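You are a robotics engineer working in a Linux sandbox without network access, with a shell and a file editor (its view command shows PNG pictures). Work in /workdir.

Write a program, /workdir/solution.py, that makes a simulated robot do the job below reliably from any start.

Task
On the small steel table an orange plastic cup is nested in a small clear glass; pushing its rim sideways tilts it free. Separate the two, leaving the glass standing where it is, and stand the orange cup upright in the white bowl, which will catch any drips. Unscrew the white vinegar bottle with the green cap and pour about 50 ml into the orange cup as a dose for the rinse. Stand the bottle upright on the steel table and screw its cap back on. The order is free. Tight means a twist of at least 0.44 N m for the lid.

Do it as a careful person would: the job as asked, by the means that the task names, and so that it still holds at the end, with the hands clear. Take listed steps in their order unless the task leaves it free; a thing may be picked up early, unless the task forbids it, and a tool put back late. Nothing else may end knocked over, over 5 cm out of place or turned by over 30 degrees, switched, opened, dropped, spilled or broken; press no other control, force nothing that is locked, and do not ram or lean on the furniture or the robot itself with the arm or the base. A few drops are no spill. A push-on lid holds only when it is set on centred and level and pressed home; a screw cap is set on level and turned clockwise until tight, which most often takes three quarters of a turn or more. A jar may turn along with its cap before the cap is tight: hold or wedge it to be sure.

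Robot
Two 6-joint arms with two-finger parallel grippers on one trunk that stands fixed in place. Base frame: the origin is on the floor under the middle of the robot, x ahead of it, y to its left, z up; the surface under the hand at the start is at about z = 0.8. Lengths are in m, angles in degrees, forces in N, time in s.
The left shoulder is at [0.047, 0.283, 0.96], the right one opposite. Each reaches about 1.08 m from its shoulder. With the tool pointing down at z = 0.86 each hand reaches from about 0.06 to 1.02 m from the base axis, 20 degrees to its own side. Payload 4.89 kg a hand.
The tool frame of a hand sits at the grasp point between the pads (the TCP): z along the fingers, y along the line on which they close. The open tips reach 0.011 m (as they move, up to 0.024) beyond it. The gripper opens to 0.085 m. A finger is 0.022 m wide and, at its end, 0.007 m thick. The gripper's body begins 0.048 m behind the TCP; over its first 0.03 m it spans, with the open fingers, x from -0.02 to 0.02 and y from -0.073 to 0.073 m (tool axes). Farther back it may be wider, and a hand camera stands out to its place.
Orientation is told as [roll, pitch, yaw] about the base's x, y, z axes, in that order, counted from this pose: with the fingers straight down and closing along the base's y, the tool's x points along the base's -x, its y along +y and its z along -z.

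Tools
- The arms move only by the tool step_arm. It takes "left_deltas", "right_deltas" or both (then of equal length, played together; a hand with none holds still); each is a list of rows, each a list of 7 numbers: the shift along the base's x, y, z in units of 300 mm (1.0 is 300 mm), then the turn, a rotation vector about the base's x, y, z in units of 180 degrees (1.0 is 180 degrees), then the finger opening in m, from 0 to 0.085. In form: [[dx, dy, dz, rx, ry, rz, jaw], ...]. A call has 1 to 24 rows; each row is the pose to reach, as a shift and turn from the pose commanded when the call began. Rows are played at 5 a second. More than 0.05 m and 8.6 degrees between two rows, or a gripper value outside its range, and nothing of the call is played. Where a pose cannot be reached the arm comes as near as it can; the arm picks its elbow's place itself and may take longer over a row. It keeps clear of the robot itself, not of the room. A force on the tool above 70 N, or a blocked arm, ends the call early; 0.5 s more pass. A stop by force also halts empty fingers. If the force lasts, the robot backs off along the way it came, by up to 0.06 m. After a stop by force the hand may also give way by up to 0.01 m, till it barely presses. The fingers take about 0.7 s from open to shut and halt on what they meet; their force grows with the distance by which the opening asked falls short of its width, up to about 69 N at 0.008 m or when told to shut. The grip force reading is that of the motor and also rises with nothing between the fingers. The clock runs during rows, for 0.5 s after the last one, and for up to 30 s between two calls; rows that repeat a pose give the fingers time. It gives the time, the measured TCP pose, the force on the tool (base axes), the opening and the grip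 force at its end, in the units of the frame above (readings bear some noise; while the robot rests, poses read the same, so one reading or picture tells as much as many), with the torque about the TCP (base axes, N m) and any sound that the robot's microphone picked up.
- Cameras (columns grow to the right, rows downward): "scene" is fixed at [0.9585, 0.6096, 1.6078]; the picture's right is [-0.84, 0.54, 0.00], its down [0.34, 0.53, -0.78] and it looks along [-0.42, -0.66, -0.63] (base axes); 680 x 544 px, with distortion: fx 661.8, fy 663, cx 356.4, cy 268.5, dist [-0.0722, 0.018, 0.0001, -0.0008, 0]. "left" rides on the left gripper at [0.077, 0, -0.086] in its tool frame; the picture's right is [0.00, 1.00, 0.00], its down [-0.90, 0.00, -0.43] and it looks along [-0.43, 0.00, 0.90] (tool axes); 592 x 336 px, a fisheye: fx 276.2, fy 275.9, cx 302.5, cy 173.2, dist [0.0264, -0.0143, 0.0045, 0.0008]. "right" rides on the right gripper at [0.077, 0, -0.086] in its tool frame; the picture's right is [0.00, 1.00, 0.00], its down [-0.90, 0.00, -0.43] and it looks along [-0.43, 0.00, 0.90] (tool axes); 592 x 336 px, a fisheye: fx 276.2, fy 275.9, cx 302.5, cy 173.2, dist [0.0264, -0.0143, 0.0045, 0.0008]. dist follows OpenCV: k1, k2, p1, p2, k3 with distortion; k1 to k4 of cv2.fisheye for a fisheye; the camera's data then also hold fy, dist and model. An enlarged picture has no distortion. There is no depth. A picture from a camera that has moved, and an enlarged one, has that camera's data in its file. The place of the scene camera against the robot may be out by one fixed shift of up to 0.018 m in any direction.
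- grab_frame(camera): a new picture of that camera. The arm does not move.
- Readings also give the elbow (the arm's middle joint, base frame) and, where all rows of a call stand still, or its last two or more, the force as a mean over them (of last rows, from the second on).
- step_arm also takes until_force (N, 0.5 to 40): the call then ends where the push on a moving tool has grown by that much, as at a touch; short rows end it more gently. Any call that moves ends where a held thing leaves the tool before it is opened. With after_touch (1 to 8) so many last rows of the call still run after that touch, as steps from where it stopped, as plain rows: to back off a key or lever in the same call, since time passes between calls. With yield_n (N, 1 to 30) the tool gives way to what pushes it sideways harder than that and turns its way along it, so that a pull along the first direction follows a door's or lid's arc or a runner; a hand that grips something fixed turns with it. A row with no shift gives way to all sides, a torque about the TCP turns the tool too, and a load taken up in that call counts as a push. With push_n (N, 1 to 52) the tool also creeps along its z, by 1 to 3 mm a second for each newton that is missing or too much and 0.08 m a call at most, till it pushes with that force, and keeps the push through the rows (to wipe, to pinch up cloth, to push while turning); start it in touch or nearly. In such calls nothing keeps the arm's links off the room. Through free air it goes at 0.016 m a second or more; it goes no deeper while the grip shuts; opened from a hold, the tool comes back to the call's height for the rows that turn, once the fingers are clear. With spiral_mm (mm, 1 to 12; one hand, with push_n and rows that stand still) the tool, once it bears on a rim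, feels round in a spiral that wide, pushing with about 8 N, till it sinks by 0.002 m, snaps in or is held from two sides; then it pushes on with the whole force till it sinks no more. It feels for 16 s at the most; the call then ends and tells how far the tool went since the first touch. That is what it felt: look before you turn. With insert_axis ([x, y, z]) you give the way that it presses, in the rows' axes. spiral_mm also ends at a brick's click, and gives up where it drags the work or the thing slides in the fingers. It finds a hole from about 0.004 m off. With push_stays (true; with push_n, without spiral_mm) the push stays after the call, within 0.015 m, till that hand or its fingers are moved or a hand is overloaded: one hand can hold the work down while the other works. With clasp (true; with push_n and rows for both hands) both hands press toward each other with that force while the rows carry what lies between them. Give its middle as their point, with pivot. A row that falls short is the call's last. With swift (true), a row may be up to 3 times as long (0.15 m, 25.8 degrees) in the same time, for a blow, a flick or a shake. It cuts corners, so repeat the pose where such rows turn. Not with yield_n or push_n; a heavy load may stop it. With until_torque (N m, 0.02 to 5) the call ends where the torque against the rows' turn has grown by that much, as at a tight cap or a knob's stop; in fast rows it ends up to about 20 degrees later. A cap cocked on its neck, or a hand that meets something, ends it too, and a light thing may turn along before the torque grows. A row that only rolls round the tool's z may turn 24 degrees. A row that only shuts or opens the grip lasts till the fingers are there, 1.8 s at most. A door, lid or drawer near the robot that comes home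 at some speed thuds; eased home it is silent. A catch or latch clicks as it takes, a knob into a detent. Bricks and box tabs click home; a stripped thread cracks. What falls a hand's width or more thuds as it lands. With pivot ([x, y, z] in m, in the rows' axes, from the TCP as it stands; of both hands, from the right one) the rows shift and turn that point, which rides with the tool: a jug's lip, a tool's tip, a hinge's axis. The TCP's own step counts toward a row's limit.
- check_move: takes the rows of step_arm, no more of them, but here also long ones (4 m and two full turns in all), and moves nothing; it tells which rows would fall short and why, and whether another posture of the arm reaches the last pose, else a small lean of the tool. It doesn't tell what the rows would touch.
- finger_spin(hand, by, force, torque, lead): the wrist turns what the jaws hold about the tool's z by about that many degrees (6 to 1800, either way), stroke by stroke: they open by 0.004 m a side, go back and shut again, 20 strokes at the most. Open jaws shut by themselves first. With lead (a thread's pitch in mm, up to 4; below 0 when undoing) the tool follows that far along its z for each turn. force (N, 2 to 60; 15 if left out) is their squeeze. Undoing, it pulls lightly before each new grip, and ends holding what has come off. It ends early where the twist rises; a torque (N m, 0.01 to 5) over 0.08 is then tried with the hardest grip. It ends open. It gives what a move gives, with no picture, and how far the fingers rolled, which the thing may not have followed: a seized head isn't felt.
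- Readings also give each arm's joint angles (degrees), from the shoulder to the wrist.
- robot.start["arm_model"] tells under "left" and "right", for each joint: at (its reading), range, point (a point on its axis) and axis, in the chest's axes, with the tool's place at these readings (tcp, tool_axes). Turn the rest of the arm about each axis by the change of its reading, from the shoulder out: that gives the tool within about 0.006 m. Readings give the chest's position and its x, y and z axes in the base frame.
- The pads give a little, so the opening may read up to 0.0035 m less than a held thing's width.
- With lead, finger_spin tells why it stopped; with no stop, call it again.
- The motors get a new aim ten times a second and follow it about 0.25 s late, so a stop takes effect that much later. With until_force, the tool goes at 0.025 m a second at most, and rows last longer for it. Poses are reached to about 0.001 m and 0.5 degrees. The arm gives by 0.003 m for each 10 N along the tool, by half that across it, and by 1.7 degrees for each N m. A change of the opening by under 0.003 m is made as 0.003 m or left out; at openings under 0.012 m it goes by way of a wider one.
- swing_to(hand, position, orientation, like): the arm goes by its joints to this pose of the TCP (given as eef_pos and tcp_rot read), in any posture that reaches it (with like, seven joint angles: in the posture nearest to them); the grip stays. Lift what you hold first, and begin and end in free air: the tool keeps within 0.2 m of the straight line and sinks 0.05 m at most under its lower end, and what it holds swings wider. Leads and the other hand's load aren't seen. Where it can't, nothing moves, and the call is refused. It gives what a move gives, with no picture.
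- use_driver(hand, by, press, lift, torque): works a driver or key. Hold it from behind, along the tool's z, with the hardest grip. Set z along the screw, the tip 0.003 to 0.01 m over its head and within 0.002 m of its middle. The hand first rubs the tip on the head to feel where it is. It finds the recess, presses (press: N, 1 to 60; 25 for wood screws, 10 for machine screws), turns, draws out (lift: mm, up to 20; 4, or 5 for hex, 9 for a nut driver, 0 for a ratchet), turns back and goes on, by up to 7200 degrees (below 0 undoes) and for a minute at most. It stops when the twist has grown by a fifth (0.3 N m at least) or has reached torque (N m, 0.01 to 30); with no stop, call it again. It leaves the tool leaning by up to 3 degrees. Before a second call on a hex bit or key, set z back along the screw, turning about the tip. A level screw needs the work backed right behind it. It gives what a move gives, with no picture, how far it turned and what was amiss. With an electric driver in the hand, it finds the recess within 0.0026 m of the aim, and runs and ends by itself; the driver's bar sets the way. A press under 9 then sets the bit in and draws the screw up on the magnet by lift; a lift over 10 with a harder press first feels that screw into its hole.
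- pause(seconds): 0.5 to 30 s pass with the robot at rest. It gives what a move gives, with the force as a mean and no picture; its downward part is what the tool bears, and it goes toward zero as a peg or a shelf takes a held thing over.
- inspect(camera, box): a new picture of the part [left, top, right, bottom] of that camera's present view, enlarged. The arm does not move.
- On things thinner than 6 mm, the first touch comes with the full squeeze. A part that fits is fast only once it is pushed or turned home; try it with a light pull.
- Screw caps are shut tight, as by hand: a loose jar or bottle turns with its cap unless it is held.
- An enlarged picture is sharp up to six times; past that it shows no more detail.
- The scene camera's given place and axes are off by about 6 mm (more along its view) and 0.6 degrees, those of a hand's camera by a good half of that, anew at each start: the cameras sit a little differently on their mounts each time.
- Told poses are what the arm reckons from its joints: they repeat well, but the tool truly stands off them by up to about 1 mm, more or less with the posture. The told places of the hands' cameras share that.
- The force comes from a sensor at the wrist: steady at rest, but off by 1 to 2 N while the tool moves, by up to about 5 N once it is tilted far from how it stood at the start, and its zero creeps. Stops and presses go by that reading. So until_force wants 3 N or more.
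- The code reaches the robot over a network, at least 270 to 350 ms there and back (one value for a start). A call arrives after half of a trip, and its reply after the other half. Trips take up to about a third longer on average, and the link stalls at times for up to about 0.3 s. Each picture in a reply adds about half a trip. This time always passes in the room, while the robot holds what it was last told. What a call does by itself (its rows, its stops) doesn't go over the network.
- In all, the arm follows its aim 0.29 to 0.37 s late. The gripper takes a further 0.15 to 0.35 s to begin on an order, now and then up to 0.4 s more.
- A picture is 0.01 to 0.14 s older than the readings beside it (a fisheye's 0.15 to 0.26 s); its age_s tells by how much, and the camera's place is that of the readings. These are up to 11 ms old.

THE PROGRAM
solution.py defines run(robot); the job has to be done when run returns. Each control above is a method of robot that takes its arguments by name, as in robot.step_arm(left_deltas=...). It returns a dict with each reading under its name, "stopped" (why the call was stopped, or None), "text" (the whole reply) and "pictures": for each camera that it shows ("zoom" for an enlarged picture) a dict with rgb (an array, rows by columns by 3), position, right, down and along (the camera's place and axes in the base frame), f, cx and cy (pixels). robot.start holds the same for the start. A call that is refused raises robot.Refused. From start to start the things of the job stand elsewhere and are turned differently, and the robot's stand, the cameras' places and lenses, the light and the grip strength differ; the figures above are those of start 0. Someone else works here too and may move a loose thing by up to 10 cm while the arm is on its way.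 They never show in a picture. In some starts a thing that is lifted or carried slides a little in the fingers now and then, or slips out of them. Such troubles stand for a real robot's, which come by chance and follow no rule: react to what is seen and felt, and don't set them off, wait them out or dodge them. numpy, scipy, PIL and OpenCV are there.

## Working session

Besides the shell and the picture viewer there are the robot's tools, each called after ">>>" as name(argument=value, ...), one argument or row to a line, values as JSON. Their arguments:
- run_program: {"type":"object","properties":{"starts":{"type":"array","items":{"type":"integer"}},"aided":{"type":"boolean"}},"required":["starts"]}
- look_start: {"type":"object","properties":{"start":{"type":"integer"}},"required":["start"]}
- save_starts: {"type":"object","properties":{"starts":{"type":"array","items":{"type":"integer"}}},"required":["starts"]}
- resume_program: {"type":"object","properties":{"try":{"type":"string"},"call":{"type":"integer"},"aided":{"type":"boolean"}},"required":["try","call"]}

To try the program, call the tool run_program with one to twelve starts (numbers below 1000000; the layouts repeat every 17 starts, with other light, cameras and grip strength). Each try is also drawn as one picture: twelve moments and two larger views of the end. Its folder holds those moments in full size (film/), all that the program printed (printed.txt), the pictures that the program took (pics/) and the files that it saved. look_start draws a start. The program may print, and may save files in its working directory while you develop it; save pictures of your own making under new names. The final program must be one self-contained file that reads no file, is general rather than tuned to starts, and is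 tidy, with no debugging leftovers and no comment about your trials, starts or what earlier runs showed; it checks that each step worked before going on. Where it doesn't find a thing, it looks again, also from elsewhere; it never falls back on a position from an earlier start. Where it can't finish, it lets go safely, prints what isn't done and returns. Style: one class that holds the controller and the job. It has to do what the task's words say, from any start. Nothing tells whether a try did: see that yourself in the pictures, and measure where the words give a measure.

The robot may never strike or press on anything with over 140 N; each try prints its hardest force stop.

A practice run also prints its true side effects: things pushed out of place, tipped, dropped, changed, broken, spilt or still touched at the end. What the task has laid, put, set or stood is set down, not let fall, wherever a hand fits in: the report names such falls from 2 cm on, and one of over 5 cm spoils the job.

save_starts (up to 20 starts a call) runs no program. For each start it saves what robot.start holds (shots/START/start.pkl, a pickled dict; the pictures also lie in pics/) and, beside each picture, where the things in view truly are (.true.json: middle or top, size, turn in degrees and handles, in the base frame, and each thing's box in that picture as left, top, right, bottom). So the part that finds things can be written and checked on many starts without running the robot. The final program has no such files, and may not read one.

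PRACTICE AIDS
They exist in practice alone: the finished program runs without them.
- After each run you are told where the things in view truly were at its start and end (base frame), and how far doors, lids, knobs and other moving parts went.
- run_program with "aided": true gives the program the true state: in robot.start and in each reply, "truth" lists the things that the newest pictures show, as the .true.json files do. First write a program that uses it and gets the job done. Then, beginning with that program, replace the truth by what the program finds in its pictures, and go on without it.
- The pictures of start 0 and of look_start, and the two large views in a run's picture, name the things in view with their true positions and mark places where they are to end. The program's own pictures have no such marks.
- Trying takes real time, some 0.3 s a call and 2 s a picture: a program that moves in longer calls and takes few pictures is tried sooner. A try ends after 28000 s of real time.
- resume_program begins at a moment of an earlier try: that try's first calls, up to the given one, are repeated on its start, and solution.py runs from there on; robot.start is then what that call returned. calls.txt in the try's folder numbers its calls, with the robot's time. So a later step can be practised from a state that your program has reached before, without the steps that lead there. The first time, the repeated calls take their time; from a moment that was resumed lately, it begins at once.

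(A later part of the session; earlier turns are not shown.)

```bash
cd /workdir; cat dev/p0_head.py dev/p1_vision.py
```

```text
"""Dose about 50 ml of vinegar into the orange cup, which is stood in the white bowl, and cap the bottle again.

Lengths are in m and angles in degrees, in the robot's base frame. A pose is a pair (position, rotation matrix).
"""
import itertools

import cv2
import numpy as np
from scipy.optimize import least_squares
from scipy.spatial.transform import Rotation

UP = np.array([0.0, 0.0, 1.0])
TOOL_DOWN = np.diag([-1.0, 1.0, -1.0])
MIRROR = np.diag([1.0, -1.0, 1.0])
HANDS = ('left', 'right')
OPEN = 0.085

TABLE_Z = 0.8
TABLE_HALF = np.array([0.34, 0.19])

# Round things are stacks of rings: (height over the thing's reference point, radius).
CUP = ((0.0, 0.0310), (-0.070, 0.0228))                            # from the middle of the rim
CAP = ((0.011, 0.0172), (0.010, 0.0178), (-0.011, 0.0180))         # from the middle of the cap
COLLAR = ((0.0008, 0.0173), (-0.0008, 0.0173))                     # the green ring that stays on the neck
CAP_ON_BOTTLE = CAP + ((-0.0158, 0.0173),)
CUP_HEIGHT = 0.070
NESTED_RIM_Z = TABLE_Z + 0.078
STOOD_RIM_Z = TABLE_Z + 0.074
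BOWL_RIM = (TABLE_Z + 0.053, 0.063)
MUG_RIM = (TABLE_Z + 0.075, 0.0355)
CAP_Z = TABLE_Z + 0.200
COLLAR_HEIGHT = 0.185
MOUTH_HEIGHT = 0.208
MOUTH_RADIUS = 0.014


def unit(v):
    return v / np.linalg.norm(v)


def heading(azimuth):
    a = np.radians(azimuth)
    return np.array([np.cos(a), np.sin(a), 0.0])


def turn(axis, angle):
    return Rotation.from_rotvec(unit(np.asarray(axis, float)) * np.radians(angle)).as_matrix()


def at_height(p, z):
    return np.array([p[0], p[1], z])


def apart(a, b):
    """Distance of two places, seen from above."""
    return float(np.hypot(a[0] - b[0], a[1] - b[1]))


# ---------------------------------------------------------------- pictures

def project(view, points):
    """Pixels of base-frame points in a picture; points behind the camera land far outside it."""
    x, y, z = np.moveaxis((points - view['position']) @ view['axes'], -1, 0)
    k = view.get('dist')
    if view.get('model') == 'fisheye':
        r = np.maximum(np.hypot(x, y), 1e-9)
        a = np.minimum(np.arctan2(r, z), 1.5)
        scale = a * (1 + k[0] * a ** 2 + k[1] * a ** 4 + k[2] * a ** 6 + k[3] * a ** 8) / r
        u, v = x * scale, y * scale
    else:
        u, v = x / np.maximum(z, 1e-6), y / np.maximum(z, 1e-6)
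        if view.get('model') == 'radial':
            r2 = np.minimum(u * u + v * v, 2.0)
            scale = 1 + k[0] * r2 + k[1] * r2 ** 2 + k[4] * r2 ** 3
            u, v = (u * scale + 2 * k[2] * u * v + k[3] * (r2 + 2 * u * u),
                    v * scale + k[2] * (r2 + 2 * v * v) + 2 * k[3] * u * v)
    return np.stack([view['cx'] + view['f'] * u, view['cy'] + view.get('fy', view['f']) * v], -1)


def sight_line(view, pixel):
    """Unit direction in which a pixel looks."""
    lens = np.array([[view['f'], 0, view['cx']], [0, view.get('fy', view['f']), view['cy']], [0, 0, 1]])
    spot = np.array([[pixel]], float)
    if view.get('model') == 'fisheye':
        flat = cv2.fisheye.undistortPoints(spot, lens, np.asarray(view['dist'], float))
    else:
        flat = cv2.undistortPoints(spot, lens, np.asarray(view.get('dist', np.zeros(5)), float))
    return unit(view['axes'] @ np.append(flat[0, 0], 1.0))


def onto_level(view, point, z):
    """Where the line from the camera through a point meets the height z."""
    way = point - view['position']
    return view['position'] + way * (z - view['position'][2]) / way[2]


def corrected(view, error):
    """The picture with its camera's told place and axes put right by (shift, turn) in the camera's axes."""
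    position, axes = view['told']
    return dict(view, position=position + axes @ error[:3], axes=axes @ Rotation.from_rotvec(error[3:]).as_matrix())


def resample(view, image, points):
    """Values of an image at a grid of base-frame points, and which of them lie in the picture."""
    uv = np.clip(project(view, points), -1e4, 1e4).astype(np.float32)
    rows, columns = image.shape[:2]
    inside = (uv[..., 0] > 1) & (uv[..., 0] < columns - 2) & (uv[..., 1] > 1) & (uv[..., 1] < rows - 2)
    return cv2.remap(image, uv[..., 0], uv[..., 1], cv2.INTER_LINEAR, borderMode=cv2.BORDER_REPLICATE), inside


def level_grid(centre, half, step, z):
    x, y = (c + np.arange(-round(h / step), round(h / step) + 1) * step for c, h in zip(centre[:2], half))
    return np.stack([*np.meshgrid(x, y, indexing='ij'), np.full((len(x), len(y)), z)], -1)


def colour_mask(view, colour):
    smooth = cv2.GaussianBlur(view['rgb'], (0, 0), 0.7 if 'model' in view else 1.2)
    hue, saturation, value = cv2.split(cv2.cvtColor(smooth, cv2.COLOR_RGB2HSV))
    if colour == 'orange':
        mask = ((hue < 14) | (hue > 175)) & (saturation > 125) | (hue < 27) & (saturation > 150)
        return (mask & (value > 35)).astype(np.uint8)
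    return ((hue > 28) & (hue < 54) & (saturation > 80) & (value > 24)).astype(np.uint8)


def blobs(view, colour, least=25):
    """Outlines of the patches of one colour, as arrays of pixels."""
    outlines, _ = cv2.findContours(colour_mask(view, colour), cv2.RETR_EXTERNAL, cv2.CHAIN_APPROX_NONE)
    return [outline[:, 0] for outline in outlines if cv2.contourArea(outline) >= least]


def ring_points(rings, centre, axis=UP, count=48):
    first = unit(np.cross(axis, [0.6, 0.8, 0.0] if abs(axis[2]) > 0.5 else UP))
    angles = np.linspace(0, 2 * np.pi, count, endpoint=False)[:, None]
    circle = np.cos(angles) * first + np.sin(angles) * np.cross(axis, first)
    return np.concatenate([centre + height * axis + radius * circle for height, radius in rings])


def fit_outline(view, outline, rings, centre, axis=UP, hinge=None):
    """Fit the silhouette of a round thing to the outline of a patch.

    The thing's place is free, and so is its turn about hinge if that is given. Returns its reference point,
    its axis and the share of its silhouette that the outline bears out.
    """
    rows, columns = view['rgb'].shape[:2]
    hull = cv2.convexHull(outline)
    outline = outline[::max(1, len(outline) // 400)]
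    edge = np.array([p for p in outline.astype(float)
                     if cv2.pointPolygonTest(hull, (p[0], p[1]), True) < 2.5
                     and 1 < p[0] < columns - 2 and 1 < p[1] < rows - 2])
    if len(edge) < 12:
        return centre, axis, 0.0
    angles = np.linspace(0, 2 * np.pi, 120, endpoint=False)
    normals = np.stack([np.cos(angles), np.sin(angles)])
    reach = edge @ normals + 0.5
    pixel = np.linalg.norm(centre - view['position']) / view['f']

    def placed(x):
        return centre + x[:3] * 0.01, axis if hinge is None else turn(hinge, x[3] * 10) @ axis

    def gaps(x):
        return reach - (project(view, ring_points(rings, *placed(x))) @ normals).max(0)

    def misfit(x):
        return np.append(gaps(x).max(1), x * 0.002 / pixel * 0.05)

    x = np.zeros(3 if hinge is None else 4)
    fine = max(0.0003 / pixel, 0.6)
    for scale in (8 * fine, 3 * fine, fine):
        x = least_squares(misfit, x, loss='cauchy', f_scale=scale, diff_step=None, max_nfev=25).x
    borne = (np.abs(gaps(x).max(0)) < 2 * fine).mean()
    return (*placed(x), float(borne))


def find_coloured(view, colour, rings, z, accept):
    """The best upright match of a coloured round thing whose reference point is at the height z, or None.

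    accept(place) tells where the thing may be. Gives its place, and its place as told by its size alone.
    """
    best = None
    middle = np.mean([height for height, _ in rings])
    girth = 2 * max(radius for _, radius in rings)
    for outline in blobs(view, colour):
        spot, size = cv2.minEnclosingCircle(outline)
        way = sight_line(view, spot)
        if way[2] > -0.1:
            continue
        guess = onto_level(view, view['position'] + way, z + middle) - middle * UP
        distance = np.linalg.norm(guess - view['position'])
        if not (0.5 < 2 * size * distance / view['f'] / girth < 2.4 and accept(guess)):
            continue
        free, _, borne = fit_outline(view, outline, rings, guess)
        place = onto_level(view, free + middle * UP, z + middle) - middle * UP
        off_size = np.linalg.norm(place - free) / distance
        score = borne - 2 * off_size
        if borne > 0.45 and off_size < 0.16 and accept(place) and (best is None or score > best['score']):
            best = dict(place=place, free=free, score=score, view=view)
    return best


def rim_scores(view, grid, radius):
    """For each point of a level grid, how well the picture shows a round edge of that radius about it."""
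    step = grid[1, 0, 0] - grid[0, 0, 0]
    per_step = step * view['f'] / np.linalg.norm(grid.mean((0, 1)) - view['position'])
    grey = cv2.cvtColor(view['rgb'], cv2.COLOR_RGB2GRAY).astype(np.float32)
    flat, inside = resample(view, cv2.GaussianBlur(grey, (0, 0), max(0.5, 0.5 * per_step)), grid)
    along_x, along_y = cv2.Scharr(flat, cv2.CV_32F, 0, 1) / 32, cv2.Scharr(flat, cv2.CV_32F, 1, 0) / 32
    weight = inside / (along_x ** 2 + along_y ** 2 + 3.0 ** 2)
    span = int(radius / step) + 4
    x, y = np.mgrid[-span:span + 1, -span:span + 1] * step
    band = np.exp(-0.5 * ((np.hypot(x, y) - radius) / max(0.7 * step, 0.001)) ** 2)
    band /= band.sum()
    twice = 2 * np.arctan2(y, x)
    parts = (((along_x ** 2 - along_y ** 2) * weight, np.cos(twice)), (2 * along_x * along_y * weight, np.sin(twice)))
    return sum(cv2.filter2D(field.astype(np.float32), -1, (band * wave).astype(np.float32),
                            borderType=cv2.BORDER_CONSTANT) for field, wave in parts)


def peak(scores, grid):
    index = np.unravel_index(np.argmax(scores), scores.shape)
    return grid[index].copy(), float(scores[index])


def find_table(views):
    """Middle of the steel top: the rectangle of its size that is colourless inside and coloured or dark outside."""
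    step = 0.005
    grid = level_grid((0.6, 0.0), (0.65, 0.6), step, TABLE_Z)
    steel = 0.0
    for view in views:
        rgb, inside = resample(view, view['rgb'].astype(np.float32), grid)
        top, low = rgb.max(-1), rgb.min(-1)
        steel = steel + inside * np.where(top > 50, np.clip((0.2 - (top - low) / (top + 1)) / 0.08, -1, 1), -0.3)
    beyond = np.abs(level_grid((0, 0), TABLE_HALF + 0.04, step, 0)[..., :2]) - TABLE_HALF
    outside = beyond.max(-1)
    kernel = np.where(outside > 0, -1.0, np.where(outside > -0.04, 1.0, 0.2))
    scores = cv2.filter2D(steel.astype(np.float32), -1, kernel.astype(np.float32), borderType=cv2.BORDER_CONSTANT)
    return peak(scores, grid)[0]
```

```bash
cd /workdir; cat dev/p2_arm.py
```

```text
# ---------------------------------------------------------------- arms and the room
# The left arm is the mirror image of the right one. Joint sets have six angles, from the shoulder to the wrist.

SHOULDER = np.array([0.06, -0.42, 0.96])
UPPER_ARM, FOREARM, WRIST_SIDE, WRIST_LINK, TOOL_LENGTH = 0.425, 0.392, 0.134, 0.100, 0.242
JOINT_LOW = np.array([-120.0, -85.0, 12.0, -60.0, -160.0, -170.0])
JOINT_HIGH = np.array([120.0, 100.0, 156.0, 267.0, 160.0, 170.0])
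WRIST_BEND = 14.0   # the wrist stays this far from its stretched, singular posture


def dot(a, b):
    return (a * b).sum(-1)


def arm_joints(hand, p, rot, wrist):
    """Joint sets for arrays of poses, with the wrist bent to the side `wrist` (1 or -1); NaN where there is none."""
    if hand == 'left':
        p, rot = p @ MIRROR, MIRROR @ rot @ MIRROR
    tool_x, tool_z = rot[..., 0], rot[..., 2]
    v = p - TOOL_LENGTH * tool_z - SHOULDER
    with np.errstate(invalid='ignore', divide='ignore'):
        pan = np.arctan2(v[..., 1], v[..., 0]) - np.arcsin(WRIST_SIDE / np.hypot(v[..., 0], v[..., 1]))
        out = np.stack([np.cos(pan), np.sin(pan), 0 * pan], -1)
        inward = np.cross(UP, out)
        bend = wrist * np.arccos(np.clip(dot(tool_z, inward), -1, 1))
        link = np.cross(tool_z, inward) / np.sin(bend)[..., None]
        v = v - WRIST_LINK * link
        far, high = dot(v, out), v[..., 2]
        elbow = np.arccos((far ** 2 + high ** 2 - UPPER_ARM ** 2 - FOREARM ** 2) / (2 * UPPER_ARM * FOREARM))
        lift = np.arctan2(far, high) - np.arctan2(FOREARM * np.sin(elbow), UPPER_ARM + FOREARM * np.cos(elbow))
        nod = np.radians((np.degrees(lift + elbow - np.arctan2(dot(link, out), link[..., 2])) + 166) % 360 - 76)
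        roll = np.arctan2(dot(np.cross(-link, tool_x), tool_z), dot(-link, tool_x))
    return np.degrees(np.stack([pan, lift, elbow, nod, bend, roll], -1))


def in_range(q):
    return ((q > JOINT_LOW) & (q < JOINT_HIGH)).all(-1) & (np.abs(q[..., 4]) > WRIST_BEND)


def arm_chain(hand, q):
    """Tool poses for an array of joint sets, and the points and directions along the arm."""
    pan, lift, elbow, nod, bend, roll = np.moveaxis(np.radians(q)[..., None], -2, 0)
    out = np.concatenate([np.cos(pan), np.sin(pan), 0 * pan], -1)
    inward = np.cross(UP, out)

    def leaning(angle):
        return np.sin(angle) * out + np.cos(angle) * UP

    at_elbow = SHOULDER + UPPER_ARM * leaning(lift)
    at_wrist = at_elbow + FOREARM * leaning(lift + elbow)
    link = leaning(lift + elbow - nod + np.pi / 2)
    tool_z = np.cos(bend) * inward + np.sin(bend) * np.cross(inward, link)
    tool_x = -np.cos(roll) * link - np.sin(roll) * np.cross(tool_z, link)
    p = at_wrist + WRIST_SIDE * inward + WRIST_LINK * link + TOOL_LENGTH * tool_z
    rot = np.stack([tool_x, np.cross(tool_z, tool_x), tool_z], -1)
    chain = [SHOULDER + 0 * out, at_elbow, at_wrist, inward, link]
    if hand == 'left':
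        return p @ MIRROR, MIRROR @ rot @ MIRROR, [c @ MIRROR for c in chain]
    return p, rot, chain


def hand_balls(jaw):
    """Balls (x, y, z, radius) in the tool frame that cover the hand, with its camera and the box opposite."""
    pad = jaw / 2 + 0.007
    tips = 0.011 + 0.17 * min(OPEN - jaw, 0.06)
    balls = [(0, 0, -0.070, 0.024), (0, 0, -0.108, 0.041), (0, 0, -0.150, 0.041), (0, 0, -0.195, 0.041),
             (0, 0, -0.260, 0.049), (0.083, 0, -0.099, 0.022), (0.055, 0, -0.108, 0.014)]
    for side in (1, -1):
        balls += [(0, side * pad, tips - 0.009, 0.012), (0, side * pad, tips - 0.026, 0.013),
                  (0, side * (pad + 0.010), tips - 0.043, 0.016), (0, side * (0.5 * pad + 0.036), -0.052, 0.017),
                  (0, side * (0.4 * pad + 0.035), -0.076, 0.018), (0, side * 0.024, -0.068, 0.021),
                  (-0.050, side * 0.009, -0.078, 0.021), (-0.050, side * 0.009, -0.100, 0.021)]
    return np.array(balls)


ARM_BALLS = 23   # so many balls of robot_balls lie on the arm; the hand's and its load's follow


def robot_balls(hand, q, jaw, load=()):
    """Middles and radii of balls that cover one arm, its hand and the load (balls in the tool frame)."""
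    p, rot, (shoulder, elbow, wrist, inward, link) = arm_chain(hand, q)
    balls = [(shoulder + s * (elbow - shoulder) + 0.138 * inward, 0.066 if s in (0, 1) else 0.052)
             for s in np.linspace(0, 1, 7)]
    balls += [(shoulder, 0.07), (elbow + 0.06 * inward, 0.062)]
    balls += [(elbow + s * (wrist - elbow) + 0.007 * inward, 0.062 if s == 0 else 0.046) for s in np.linspace(0, 1, 9)]
    balls += [(wrist - 0.022 * inward, 0.050), (wrist + 0.07 * inward, 0.042)]
    balls += [(wrist + WRIST_SIDE * inward + s * link, 0.047) for s in (-0.026, 0.025, 0.075)]
    own = np.concatenate([hand_balls(jaw), np.reshape(load, (-1, 4))])
    on_tool = p[..., None, :] + own[:, :3] @ np.swapaxes(rot, -1, -2)
    return (np.concatenate([np.stack([middle for middle, _ in balls], -2), on_tool], -2),
            np.concatenate([[radius for _, radius in balls], own[:, 3]]))


def box(low, high):
    low, high = np.array(low, float), np.array(high, float)
    return 'box', (low + high) / 2, (high - low) / 2


def post(place, radius, top):
    return 'post', at_height(place, top), radius


def furniture(table):
    """The robot's stand, the steel table about its middle, and the workbench and the cupboard beside it."""
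    at = at_height(table, 0.0)
    beside = [((-0.40, -2.0, 0), (0.43, -0.225, 0.865)),     # workbench
              ((-0.01, -0.47, 0), (0.25, -0.35, 0.885)),     # press: foot, frame, lever
              ((0.02, -0.445, 0), (0.23, -0.375, 1.10)),
              ((-0.09, -0.43, 1.06), (0.05, -0.39, 1.175)),
              ((0.35, -2.0, 0), (0.43, -0.25, 1.12)),        # the bench's back board
              ((-1.0, 0.82, 0), (1.5, 2.0, 0.95))]           # cupboard
    return ([box(at + low, at + high) for low, high in beside]
            + [post(at + (0.29, -0.30, 0), 0.055, 1.125), post(at + (0.39, -0.21, 0), 0.03, 0.96),
               box((-0.18, -0.58, 0), (0.18, 0.58, 0.805)), post((-0.11, 0.0), 0.04, 2.0)])


def table_top(table):
    return box(at_height(table[:2] - TABLE_HALF - 0.01, 0.0), at_height(table[:2] + TABLE_HALF + 0.01, TABLE_Z))


def distance_to(obstacle, points):
    kind, middle, size = obstacle
    v = points - middle
    if kind == 'box':
        beyond = np.abs(v) - size
    else:
        beyond = np.stack([np.hypot(v[..., 0], v[..., 1]) - size, v[..., 2]], -1)
    return np.linalg.norm(np.maximum(beyond, 0), axis=-1) + np.minimum(beyond.max(-1), 0)


def ball_gaps(a, a_radii, b, b_radii):
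    """Least gap between two sets of balls, for each of an array of postures."""
    squares = dot(a, a)[..., :, None] + dot(b, b)[..., None, :] - 2 * a @ np.swapaxes(b, -1, -2)
    return (np.sqrt(np.maximum(squares, 0)) - a_radii[:, None] - b_radii).min((-1, -2))


def clearance(hand, q, jaw, obstacles, load=(), other=None):
    """Least gap from the arm to the obstacles, to itself and to the balls of the other arm; -1 out of range."""
    valid = in_range(q)
    gaps = np.full(valid.shape, -1.0)
    if not valid.any():
        return gaps
    middles, radii = robot_balls(hand, q[valid], jaw, load)
    gap = ball_gaps(middles[:, ARM_BALLS:], radii[ARM_BALLS:], middles[:, :16], radii[:16]) - 0.005
    gap = np.minimum(gap, ball_gaps(middles[:, 20:ARM_BALLS], radii[20:ARM_BALLS], middles[:, :8], radii[:8]))
    for obstacle in obstacles:
        gap = np.minimum(gap, (distance_to(obstacle, middles[:, 1:]) - radii[1:]).min(-1))
    if other is not None:
        gap = np.minimum(gap, ball_gaps(middles, radii, *other))
    gaps[valid] = gap
    return gaps


def pointing(azimuth, dip, roll=0.0):
    """Tool axes with the fingers pointing to an azimuth, dipped below level, the camera on top unless rolled."""
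    z = np.cos(np.radians(dip)) * heading(azimuth) - np.sin(np.radians(dip)) * UP
    y = -heading(azimuth + 90)
    return np.stack([np.cross(y, z), y, z], -1) @ turn(UP, roll)


def between(start, goal, shift=0.02, angle=5.0):
    """Poses along the straight line and the shortest turn from start to goal, both included, as two arrays."""
    spin = Rotation.from_matrix(goal[1] @ start[1].T).as_rotvec()
    count = int(max(np.linalg.norm(goal[0] - start[0]) / shift, np.degrees(np.linalg.norm(spin)) / angle)) + 2
    s = np.linspace(0, 1, count)[:, None]
    return start[0] + s * (goal[0] - start[0]), Rotation.from_rotvec(s * spin).as_matrix() @ start[1]


def joined(*paths):
    return tuple(np.concatenate(part) for part in zip(*paths))


def overhead(dips, azimuths=range(0, 360, 15)):
    """Tool axes for work from above, with the closing line level, and how far each leans from the vertical."""
    chosen = [(azimuth, dip, roll) for dip in dips for azimuth in azimuths for roll in ((0,) if dip == 90 else (0, 180))]
    return np.array([pointing(*c) for c in chosen]), np.array([90.0 - c[1] for c in chosen])


def righted(rot, axis):
    """The tool axes rot, turned the least so that a held thing's axis (tool frame) stands vertical."""
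    lean = np.cross(rot @ axis, UP)
    size = np.maximum(np.linalg.norm(lean, axis=-1, keepdims=True), 1e-9)
    return Rotation.from_rotvec(lean / size * np.arctan2(size, (rot @ axis)[..., 2:])).as_matrix() @ rot


def stack_balls(origin, axis, stack):
    return np.array([(*(origin + height * axis), radius) for height, radius in stack])


# ---------------------------------------------------------------- pouring

BOTTLE_BALLS = ((0.026, 0.036), (0.062, 0.034), (0.095, 0.034), (0.126, 0.034), (0.162, 0.023), (0.194, 0.018))
CUP_BALLS = ((-0.020, 0.034), (-0.048, 0.028))
CAP_BALLS = ((0.0, 0.021),)
CUP_FLOOR = (0.067, 0.0213)    # depth under the rim and radius, inside
CUP_MOUTH = 0.0293


def lip_height(tilt):
    """The lowest height of the lip over the cup at which bottle and fingers clear the cup, bowl and table."""
    along = np.append(np.linspace(0, MOUTH_HEIGHT, 53), [0.08, 0.12])
    bulge = np.interp(along, [0, 0.02, 0.028, 0.075], [MOUTH_RADIUS, 0.017, 0.017, 0.033]) - MOUTH_RADIUS
    bulge[-2:] = 0.055
    sin, cos = np.sin(np.radians(tilt)), np.cos(np.radians(tilt))
    under = np.interp(along * sin - bulge * cos, [0.04, 0.052, 0.072, 0.085],
                      [STOOD_RIM_Z, BOWL_RIM[0], BOWL_RIM[0], TABLE_Z + 0.008])
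    return float((under + along * cos + bulge * sin).max()) + 0.016


def pour_poses(cup, towards, upright, mouth, tilts):
    """Tool poses that tip the bottle to an azimuth by each of the tilts, with its lip over the cup's middle.

    upright holds the tool axes with the bottle vertical, and mouth is the middle of its mouth in the tool frame.
    """
    ahead = heading(towards)
    tips = Rotation.from_rotvec(np.radians(tilts)[:, None] * np.cross(UP, ahead)).as_matrix()
    lips = np.array([at_height(cup, lip_height(tilt)) for tilt in tilts]) - 0.002 * ahead
    rot = tips @ upright[..., None, :, :]
    return lips - MOUTH_RADIUS * tips @ ahead - rot @ mouth, rot


def wall_radius(level):
    return CUP_FLOOR[1] + (CUP_MOUTH - CUP_FLOOR[1]) * level / CUP_FLOOR[0]


def millilitres(level):
    low, high = CUP_FLOOR[1], wall_radius(level)
    return np.pi * level * (low * low + low * high + high * high) / 3 * 1e6


def wall_greyness(view, rim):
    """How grey the far inner wall of the cup looks, by level (rows) and angle; and the levels."""
    levels = np.arange(-0.006, 0.056, 0.00025)
    away = rim - view['position']
    angles = np.arctan2(away[1], away[0]) + np.radians(np.linspace(-60, 60, 41))
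    radii = wall_radius(levels)[:, None]
    wall = rim + np.stack([radii * np.cos(angles), radii * np.sin(angles),
                           (levels - CUP_FLOOR[0])[:, None] + 0 * angles], -1)
    rgb, _ = resample(view, cv2.GaussianBlur(view['rgb'], (0, 0), 1.5).astype(np.float32), wall)
    return rgb[..., 2] / (rgb[..., 0] + 10), levels


def liquid_in_cup(view, empty, rim):
    """Millilitres in the cup: the vinegar greys the orange wall up to its level. empty shows the dry cup."""
    now, levels = wall_greyness(view, rim)
    change = np.median(now - wall_greyness(empty, rim)[0], axis=1)
    span = 12
    steps = np.convolve(change, np.repeat([-1.0, 0.0, 1.0], [span, 1, span]) / span, 'valid')
    best = int(np.argmax(steps))
    if steps[best] < 0.05:
        return 0.0
    return max(float(millilitres(levels[best + span])), 1.0)
```

```bash
cd /workdir; cat dev/p3_ctl.py; cat dev/lib.py dev/tp.py
```

```text
# ---------------------------------------------------------------- the controller and the job

class VinegarDose:
    """Moves the arms along checked paths, keeps track of the things on the table and does the job."""

    DOSE = 50.0
    PARK = {'left': np.array([0.42, 0.42, 1.20]), 'right': np.array([0.34, -0.30, 1.26])}

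    def __init__(self, robot):
        self.robot = robot
        self.now = robot.start
        self.aim = {hand: self.pose(hand) for hand in HANDS}
        self.jaw = dict.fromkeys(HANDS, OPEN)
        self.load = dict.fromkeys(HANDS, ())
        self.error = {camera: np.zeros(6) for camera in ('scene', *HANDS)}
        self.first = {camera: self.as_view(camera, picture) for camera, picture in robot.start['pictures'].items()}
        self.mount = {}
        for hand in HANDS:
            p, rot = self.pose(hand)
            position, axes = self.first[hand]['told']
            self.mount[hand] = (position - p) @ rot, rot.T @ axes
        self.table = None
        self.place = {}
        self.random = np.random.default_rng(0)
        self.to_do = ['stand the cup in the bowl', 'pour the dose', 'stand the bottle up and screw its cap tight']

    # ------------------------------------------------------------ readings and motion

    def call(self, control, **arguments):
        reply = getattr(self.robot, control)(**arguments)
        if 'left_eef_pos' in reply:
            self.now = reply
        return reply

    def pose(self, hand):
        angles = Rotation.from_euler('xyz', self.now[hand + '_tcp_rot'], degrees=True)
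        return np.array(self.now[hand + '_eef_pos'], float), angles.as_matrix() @ TOOL_DOWN

    def joints(self, hand):
        return np.delete(np.array(self.now[hand + '_joint angles'], float), 2)

    def wrist(self, hand):
        return 1 if self.joints(hand)[4] > 0 else -1

    def width(self, hand):
        return self.now[hand + '_width']

    def rows(self, hand, p, rot):
        shifts = (p - self.aim[hand][0]) / 0.3
        turns = Rotation.from_matrix(rot @ self.aim[hand][1].T).as_rotvec() / np.pi
        return [[*map(float, shift), *map(float, spin), float(self.jaw[hand])] for shift, spin in zip(shifts, turns)]

    def play(self, hand, p, rot, **stops):
        """Play one pose a row. Tells why the arm stopped early, which is an error unless a stop was asked for."""
        for first in range(0, len(p), 20):
            part = p[first:first + 20], rot[first:first + 20]
            stopped = self.call('step_arm', **{hand + '_deltas': self.rows(hand, *part)}, **stops)['stopped']
            self.aim[hand] = self.pose(hand) if stopped or 'push_n' in stops else (part[0][-1], part[1][-1])
            if stopped and stops:
                return stopped
            if stopped:
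                raise RuntimeError(f'the {hand} arm was stopped: {stopped}')
            if np.linalg.norm(self.pose(hand)[0] - self.aim[hand][0]) > 0.015:
                self.call('pause', seconds=0.5)
                if np.linalg.norm(self.pose(hand)[0] - self.aim[hand][0]) > 0.015:
                    self.aim[hand] = self.pose(hand)
                    raise RuntimeError(f'the {hand} arm fell short of its path')
        return None

    def follow(self, hand, path, speed=0.2, spin=36.0, rest=1, **stops):
        """Follow a path, speeding up and slowing down smoothly; speed is in m/s and spin in degrees/s."""
        p, rot = path
        turns = Rotation.from_matrix(rot[1:] @ np.swapaxes(rot[:-1], 1, 2)).as_rotvec()
        lengths = 5 * np.maximum(np.linalg.norm(np.diff(p, axis=0), axis=1) / speed,
                                 np.degrees(np.linalg.norm(turns, axis=1)) / spin) + 1e-6
        count = int(np.ceil(lengths.sum() + (1.3 if lengths.sum() > 1 else 0)))
        pace = np.minimum(1, np.minimum(np.arange(count) + 1, count - np.arange(count)) / 2.2)
        where = np.interp(np.cumsum(pace) / pace.sum() * lengths.sum(), np.append(0, np.cumsum(lengths)), range(len(p)))
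        where = np.append(where, [where[-1]] * rest)
        index = np.minimum(where.astype(int), len(p) - 2)
        part = (where - index)[:, None]
        return self.play(hand, p[index] + part * (p[index + 1] - p[index]),
                         Rotation.from_rotvec(part * turns[index]).as_matrix() @ rot[index], **stops)

    def line(self, hand, p, rot=None, **how):
        return self.follow(hand, between(self.aim[hand], (p, self.aim[hand][1] if rot is None else rot)), **how)

    def feel(self, hand, p, force=6.0, speed=0.02):
        """Go straight to p unless the hand meets something on the way; tells whether it did."""
        return self.line(hand, p, speed=speed, rest=0, until_force=force) is not None

    def set_jaw(self, hand, opening):
        self.jaw[hand] = opening
        self.play(hand, *(np.array([part] * 2) for part in self.aim[hand]))

    def holds(self, hand, low, high):
        return low < self.width(hand) < high and self.width(hand) > self.jaw[hand] + 0.0015

    # ------------------------------------------------------------ planning

    def obstacles(self, ignore=()):
        shapes = dict(bottle=(0.035, TABLE_Z + 0.14), neck=(0.022, TABLE_Z + 0.213), cup=(0.034, NESTED_RIM_Z),
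                      glass=(0.038, TABLE_Z + 0.052), bowl=(0.066, BOWL_RIM[0]), mug=(0.042, MUG_RIM[0]),
                      handle=(0.072, TABLE_Z + 0.066), cap=(0.022, TABLE_Z + 0.036))
        part_of = dict(neck='bottle', handle='mug')
        things = [post(self.place[part_of.get(name, name)], *shape) for name, shape in shapes.items()
                  if part_of.get(name, name) in self.place and not {name, part_of.get(name)} & set(ignore)]
        return furniture(self.table) + things + ([] if 'table' in ignore else [table_top(self.table)])

    def balls(self, hand, q=None):
        opening = self.width(hand) if len(self.load[hand]) else self.jaw[hand]
        return robot_balls(hand, self.joints(hand) if q is None else q, opening, self.load[hand])

    def gaps(self, hand, q, ignore=(), jaw=None, load=None, other=None):
        """Clearance of joint sets from all that is not to be ignored; by default as the hands are now."""
        if other is None and 'other arm' not in ignore:
            other = self.balls(HANDS[hand == 'left'])
        if jaw is None:
            jaw = self.width(hand) if len(self.load[hand]) else self.jaw[hand]
        return clearance(hand, q, jaw, self.obstacles(ignore), self.load[hand] if load is None else load, other)

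    def path_gap(self, hand, path, wrist, **scene):
        """Least clearance along paths (the last but one axis of their positions); -1 if a joint would jump."""
        q = arm_joints(hand, *path, wrist)
        smooth = (np.abs(np.diff(q, axis=-2)) < 45).all((-1, -2))
        return np.where(smooth, self.gaps(hand, np.where(smooth[..., None, None], q, np.nan), **scene).min(-1), -1)

    def route(self, hand, start, goal, wrist, level=False, margin=0.025, **scene):
        """A clear path between two poses, or None. With level, the tool only turns about the vertical."""
        ends = self.gaps(hand, arm_joints(hand, *joined(*((p[None], rot[None]) for p, rot in (start, goal))), wrist), **scene)
        if ends[1] < 0:
            return None
        need = min(margin, *(ends - 0.003))

        def leg(a, b):
            if level:
                return between(a, b)
            qa, qb = arm_joints(hand, *a, wrist), arm_joints(hand, *b, wrist)
            if not np.isfinite(qa + qb).all():
                return between(a, b)
            count = int(max(np.abs(qb - qa)[:3].max() / 1.5, np.abs(qb - qa).max() / 4)) + 2
            return arm_chain(hand, np.linspace(qa, qb, count))[:2]

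        def raised(end, z):
            return at_height(end[0], max(end[0][2], z)), end[1]

        low, high = sorted((start[0][2], goal[0][2]))
        heights = [low, high, high + 0.03, high + 0.07, high + 0.12, high + 0.18]
        detours = [None] + [self.random.normal(0, size, 3) for size in np.linspace(0.05, 0.16, 14)]
        options = sorted(itertools.product(heights, range(len(detours))), key=lambda o: 2 * o[0] + 0.025 * o[1])
        for z, k in options:
            a, b = raised(start, z), raised(goal, z)
            across = leg(a, b)
            if k:
                middle = len(across[0]) // 2
                shift = detours[k] * (1, 1, 0 if level else 1)
                via = across[0][middle] + at_height(shift, abs(shift[2])), across[1][middle]
                across = joined(leg(a, via), leg(via, b))
            path = joined(between(start, a), across, between(b, goal))
            if self.path_gap(hand, path, wrist, **scene) >= need:
                return path
        return None

    def travel(self, hand, goal, wrist=None, level=False, ignore=(), **how):
        """Go to a pose by a clear path, by way of the parking place if need be."""
        if wrist is not None and wrist != self.wrist(hand):
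            self.flip_wrist(hand, wrist)
        path = self.route(hand, self.aim[hand], goal, self.wrist(hand), level, ignore=ignore)
        if path is None and not level:
            rest = self.resting_pose(hand, self.wrist(hand))
            legs = [self.route(hand, *ends, self.wrist(hand), ignore=ignore) for ends in ((self.aim[hand], rest), (rest, goal))]
            path = None if any(leg is None for leg in legs) else joined(*legs)
        if path is None:
            raise RuntimeError(f'there is no clear way for the {hand} arm')
        self.follow(hand, path, **how)

    def resting_pose(self, hand, wrist):
        if wrist > 0:
            return self.PARK[hand], TOOL_DOWN
        return self.PARK[hand] + (0.14, -0.08, 0.0), pointing(-45, 20)

    def park(self, hand, wrist=1):
        goal = self.resting_pose(hand, wrist)
        if wrist != self.wrist(hand):
            self.flip_wrist(hand, wrist)
        elif np.linalg.norm(self.aim[hand][0] - goal[0]) > 0.03:
            self.travel(hand, goal)

    def flip_wrist(self, hand, wrist):
        """Bend the wrist to its other side, high up beside the table."""
        self.park(HANDS[hand == 'left'])
        self.travel(hand, self.resting_pose(hand, -wrist))
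        p, rot = self.resting_pose(hand, wrist)
        self.call('swing_to', hand=hand, position=p.tolist(),
                  orientation=Rotation.from_matrix(rot @ TOOL_DOWN).as_euler('xyz', degrees=True).tolist(),
                  like=np.insert(arm_joints(hand, p, rot, wrist), 2, 0.0).tolist())
        self.call('pause', seconds=0.5)
        self.aim[hand] = self.pose(hand)
        if self.wrist(hand) != wrist:
            raise RuntimeError(f'the {hand} wrist did not take the posture asked for')

    def effort(self, hand, q):
        """A rough cost, in degrees, of going to joint sets from where the arm is."""
        return np.nan_to_num(np.abs(q - self.joints(hand)) @ (1, 1, 1, 0.5, 0.5, 0.3), nan=1e6)

    # ------------------------------------------------------------ cameras

    def as_view(self, camera, picture):
        axes = np.stack([picture['right'], picture['down'], picture['along']], 1)
        return corrected(dict(picture, camera=camera, told=(np.array(picture['position'], float), axes)), self.error[camera])

    def camera_at(self, camera, pose=None):
        """The model of a camera, a hand's with the hand at a pose."""
        if camera == 'scene':
            return corrected(self.first[camera], self.error[camera])
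        (p, rot), (offset, axes) = pose or self.pose(camera), self.mount[camera]
        return corrected(dict(self.first[camera], told=(p + rot @ offset, rot @ axes)), self.error[camera])

    def picture(self, camera, middle=None, radius=None):
        """A new picture; with middle and radius, the enlarged part that shows that ball, if it is in view."""
        if middle is not None:
            model = self.camera_at(camera)
            rows, columns = model['rgb'].shape[:2]
            u, v = project(model, middle)
            half = radius * model['f'] / np.linalg.norm(middle - model['position'])
            frame = np.clip([u - half, v - half, u + half, v + half], 0, [columns, rows] * 2).astype(int)
            if (frame[2:] - frame[:2] > max(half, 16)).all():
                return self.as_view(camera, self.call('inspect', camera=camera, box=frame.tolist())['pictures']['zoom'])
        return self.as_view(camera, self.call('grab_frame', camera=camera)['pictures'][camera])

    def look_at(self, hand, target, spot=(0.0, 0.0, 0.10), dips=(90, 75, 60, 45), avoid=None):
        """Bring the hand to where the target lies at the spot of its tool frame, in view of its camera."""
        rot, lean = overhead(dips)
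        p = target - rot @ np.array(spot)
        q = arm_joints(hand, p, rot, 1)
        cost = self.effort(hand, q) + 4 * lean + np.where(self.gaps(hand, q) > 0.025, 0, 1e6)
        if avoid is not None:
            cost += 300 * np.maximum(rot[..., 0] @ avoid, 0)
        if cost.min() >= 1e6:
            raise RuntimeError(f'the {hand} hand has no place to look from')
        self.travel(hand, (p[cost.argmin()], rot[cost.argmin()]), wrist=1, rest=2)

    def fit_camera(self, camera, sightings, known=None):
        """Find how a camera sits, from sightings (picture, point as placed by that picture alone).

        All sightings are of the cap on the standing bottle, unless known lists their true points.
        Returns the worst miss across the lines of sight.
        """
        spread = np.repeat([0.012, 0.01] if camera == 'scene' else [0.003, 0.006], 3)
        local = [(point - view['position']) @ view['axes'] for view, point in sightings]

        def misses(x):
            points = known or [at_height(sightings[0][1][:2] + x[6:], CAP_Z)] * len(sightings)
            for (view, _), seen, point in zip(sightings, local, points):
                model = corrected(view, x[:6])
                miss = (point - model['position']) @ model['axes'] - seen
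                depth = miss @ unit(seen)
                yield miss - depth * unit(seen), depth, np.linalg.norm(seen)

        def misfit(x):
            return np.concatenate([x[:6] / spread, x[6:]] + [np.append(across / (0.002 * distance), depth / (0.04 * distance))
                                                             for across, depth, distance in misses(x)])

        x = least_squares(misfit, np.zeros(8), x_scale=0.003).x
        self.error[camera] = x[:6]
        return max(np.linalg.norm(across) for across, _, _ in misses(x))

    def calibrate(self, hand):
        """Learn how a hand's camera sits on its mount, by looking at the bottle's cap from all round."""
        for _ in range(3):
            self.locate(hand, 'bottle')
            rot, lean = overhead((90, 75, 60))
            stations = [((0, 0, 0.05), -80), ((0.05, 0.04, 0.13), -40), ((0, 0, 0.05), 0), ((0, 0, 0.05), 80)]
            rots = np.stack([rot @ turn(UP, roll) for _, roll in stations], 1)
            spots = np.array([spot for spot, _ in stations])
            p = self.place['bottle'] - (rots @ spots[..., None])[..., 0]
            q = arm_joints(hand, p, rots, 1)
            usable = (self.gaps(hand, q).min(1) > 0.012) & (np.ptp(q[..., 5], axis=1) < 200)
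            best = np.argmin(self.effort(hand, q[:, 0]) + 8 * lean + np.where(usable, 0, 1e7))
            if not usable[best]:
                return
            sightings = []
            for pose in zip(p[best], rots[best]):
                self.travel(hand, pose, spin=40, rest=2)
                seen = self.sight(self.picture(hand, self.place['bottle'], 0.036), 'bottle', 0.02)
                if seen is None:
                    break
                sightings.append((seen['view'], seen['free']))
            if len(sightings) == len(stations) and self.fit_camera(hand, sightings) < 0.001:
                self.place['bottle'] = self.sight(corrected(seen['view'], self.error[hand]), 'bottle', 0.03)['place']
                return
            self.error[hand] = np.zeros(6)
        raise RuntimeError(f"the {hand} camera's pictures of the cap do not agree")

    # ------------------------------------------------------------ finding things

    def on_table(self, p):
        return (np.abs(p[..., :2] - self.table[:2]) < TABLE_HALF + 0.005).all(-1)

    def sight(self, view, name, within=None):
        """Where a picture shows a thing, anywhere on the table or within so much of its known place; or None."""
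        def accept(p):
            return self.on_table(p) and (within is None or apart(p, self.place[name]) < within)

        if name == 'bottle':
            return find_coloured(view, 'green', CAP_ON_BOTTLE, CAP_Z, accept)
        if name == 'cup':
            return find_coloured(view, 'orange', CUP, STOOD_RIM_Z if 'glass' in self.place else NESTED_RIM_Z, accept)
        z, radius = BOWL_RIM if name == 'bowl' else MUG_RIM
        if within is None:
            grid = level_grid(self.table, TABLE_HALF + 0.05, 0.002, z)
        else:
            grid = level_grid(self.place[name], [within + radius + 0.01] * 2, 0.001, z)
        scores = rim_scores(view, grid, radius) * self.on_table(grid)
        if name == 'mug':
            for other, room in (('cup', 0.06), ('glass', 0.06), ('bowl', 0.09), ('bottle', 0.09)):
                if other in self.place:
                    scores *= np.linalg.norm((grid - self.place[other])[..., :2], axis=-1) > room
        place, score = peak(scores, grid)
        rival = (scores * (np.linalg.norm(grid - place, axis=-1) > 0.025)).max()
        if score < (0.45 if name == 'bowl' else 0.6) or score < rival + 0.15:
            return None
        return dict(place=place, free=place, score=score, view=view)

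    def note(self, views, names):
        """Take each thing's place from the picture that shows it best; tells which were seen."""
        seen = []
        for name in names:
            found = [f for f in (self.sight(view, name) for view in views) if f is not None]
            if found:
                self.place[name] = max(found, key=lambda f: f['score'] - 0.5 * (f['view']['camera'] == 'scene')
                                       - 0.5 * np.linalg.norm(f['place'] - f['view']['position']))['place']
                seen.append(name)
        return seen

    def survey(self, hand, names, spots=(-0.17, 0.17)):
        """Look down on the near and the far half of the table with a hand's camera."""
        views = []
        for x in spots:
            self.look_at(hand, self.table + (x, 0, 0), spot=(0.0, 0.0, 0.36))
            views.append(self.picture(hand))
        return views, self.note(views, names)

    def locate(self, hand, name):
        """Find a thing from close by, following it if it has been moved."""
        for attempt in range(5):
            side = heading(120 * attempt) if attempt else None
            self.look_at(hand, self.place[name], spot=(0.02, 0.0, 0.17 if name == 'bowl' else 0.11), avoid=side)
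            seen = self.sight(self.picture(hand), name)
            if seen is not None:
                moved = apart(seen['place'], self.place[name])
                self.place[name] = seen['place']
                if moved < 0.03:
                    return
            elif not self.note([self.picture('scene')], [name]):
                self.survey(hand, [name])
        raise RuntimeError(f'the {name} is not to be found')

    def glance(self, names):
        """Check with the scene camera that the things are where they were; tells whether one has been moved."""
        view = self.picture('scene')
        moved = False
        for name in names:
            seen = self.sight(view, name)
            if seen is not None and seen['score'] > 0.6 and apart(seen['place'], self.place.get(name, UP)) > 0.02:
                self.place[name] = seen['place']
                moved = True
        return moved

    def get_bearings(self):
        """Find the table and the things on it, and calibrate the three cameras."""
        names = ('bottle', 'cup', 'bowl', 'mug')
        self.table = find_table(self.first.values())
        self.note(self.first.values(), names)
        self.park('right')
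        views, seen = self.survey('left', names)
        self.table = find_table(views + [self.first[hand] for hand in HANDS])
        if len(seen) < len(names):
            self.survey('left', [name for name in names if name not in seen], spots=(0.28, 0.0, -0.26))
        missing = [name for name in names[:3] if name not in self.place]
        if missing:
            raise RuntimeError('not found: ' + ', '.join(missing))
        pairs = [(self.sight(self.first['scene'], name, 0.06), self.place[name]) for name in names if name in self.place]
        pairs = [(seen, place) for seen, place in pairs if seen is not None]
        if pairs:
            self.fit_camera('scene', [(seen['view'], seen['free']) for seen, _ in pairs], [place for _, place in pairs])
        self.calibrate('left')
        self.park('left')
        self.calibrate('right')

import sys,pickle,json,time,glob
for f in('p0_head','p1_vision','p2_arm'): exec(open(f'/workdir/dev/{f}.py').read())
np.set_printoptions(precision=4,suppress=True,linewidth=200)
def mk(p):
    ax=np.stack([p['right'],p['down'],p['along']],1); return dict(p,axes=ax,position=np.array(p['position']),told=(np.array(p['position']),ax))
def load(png):
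    return mk(dict(json.load(open(png[:-4]+'.json')),rgb=cv2.imread(png)[...,::-1].copy()))
exec(open('dev/lib.py').read())
for t in(0,10,20,30,40,50,55,60,65,70,75,80,85,90,95,100): print(t,round(lip_height(t),4),end='; ')
print([ (h,round(millilitres(h),1)) for h in(0.01,0.02,0.025,0.03,0.067)])
# check of the level reader on run 006
fs=sorted(glob.glob('runs/006_start0/pics/*zoom.png'))[-7:]
e=load(fs[0]); f=find_coloured(e,'orange',CUP,STOOD_RIM_Z,lambda p:True); print(f['place'],f['free'],f['score'])
for p in fs: print(p,liquid_in_cup(load(p),e,f['free']))
```

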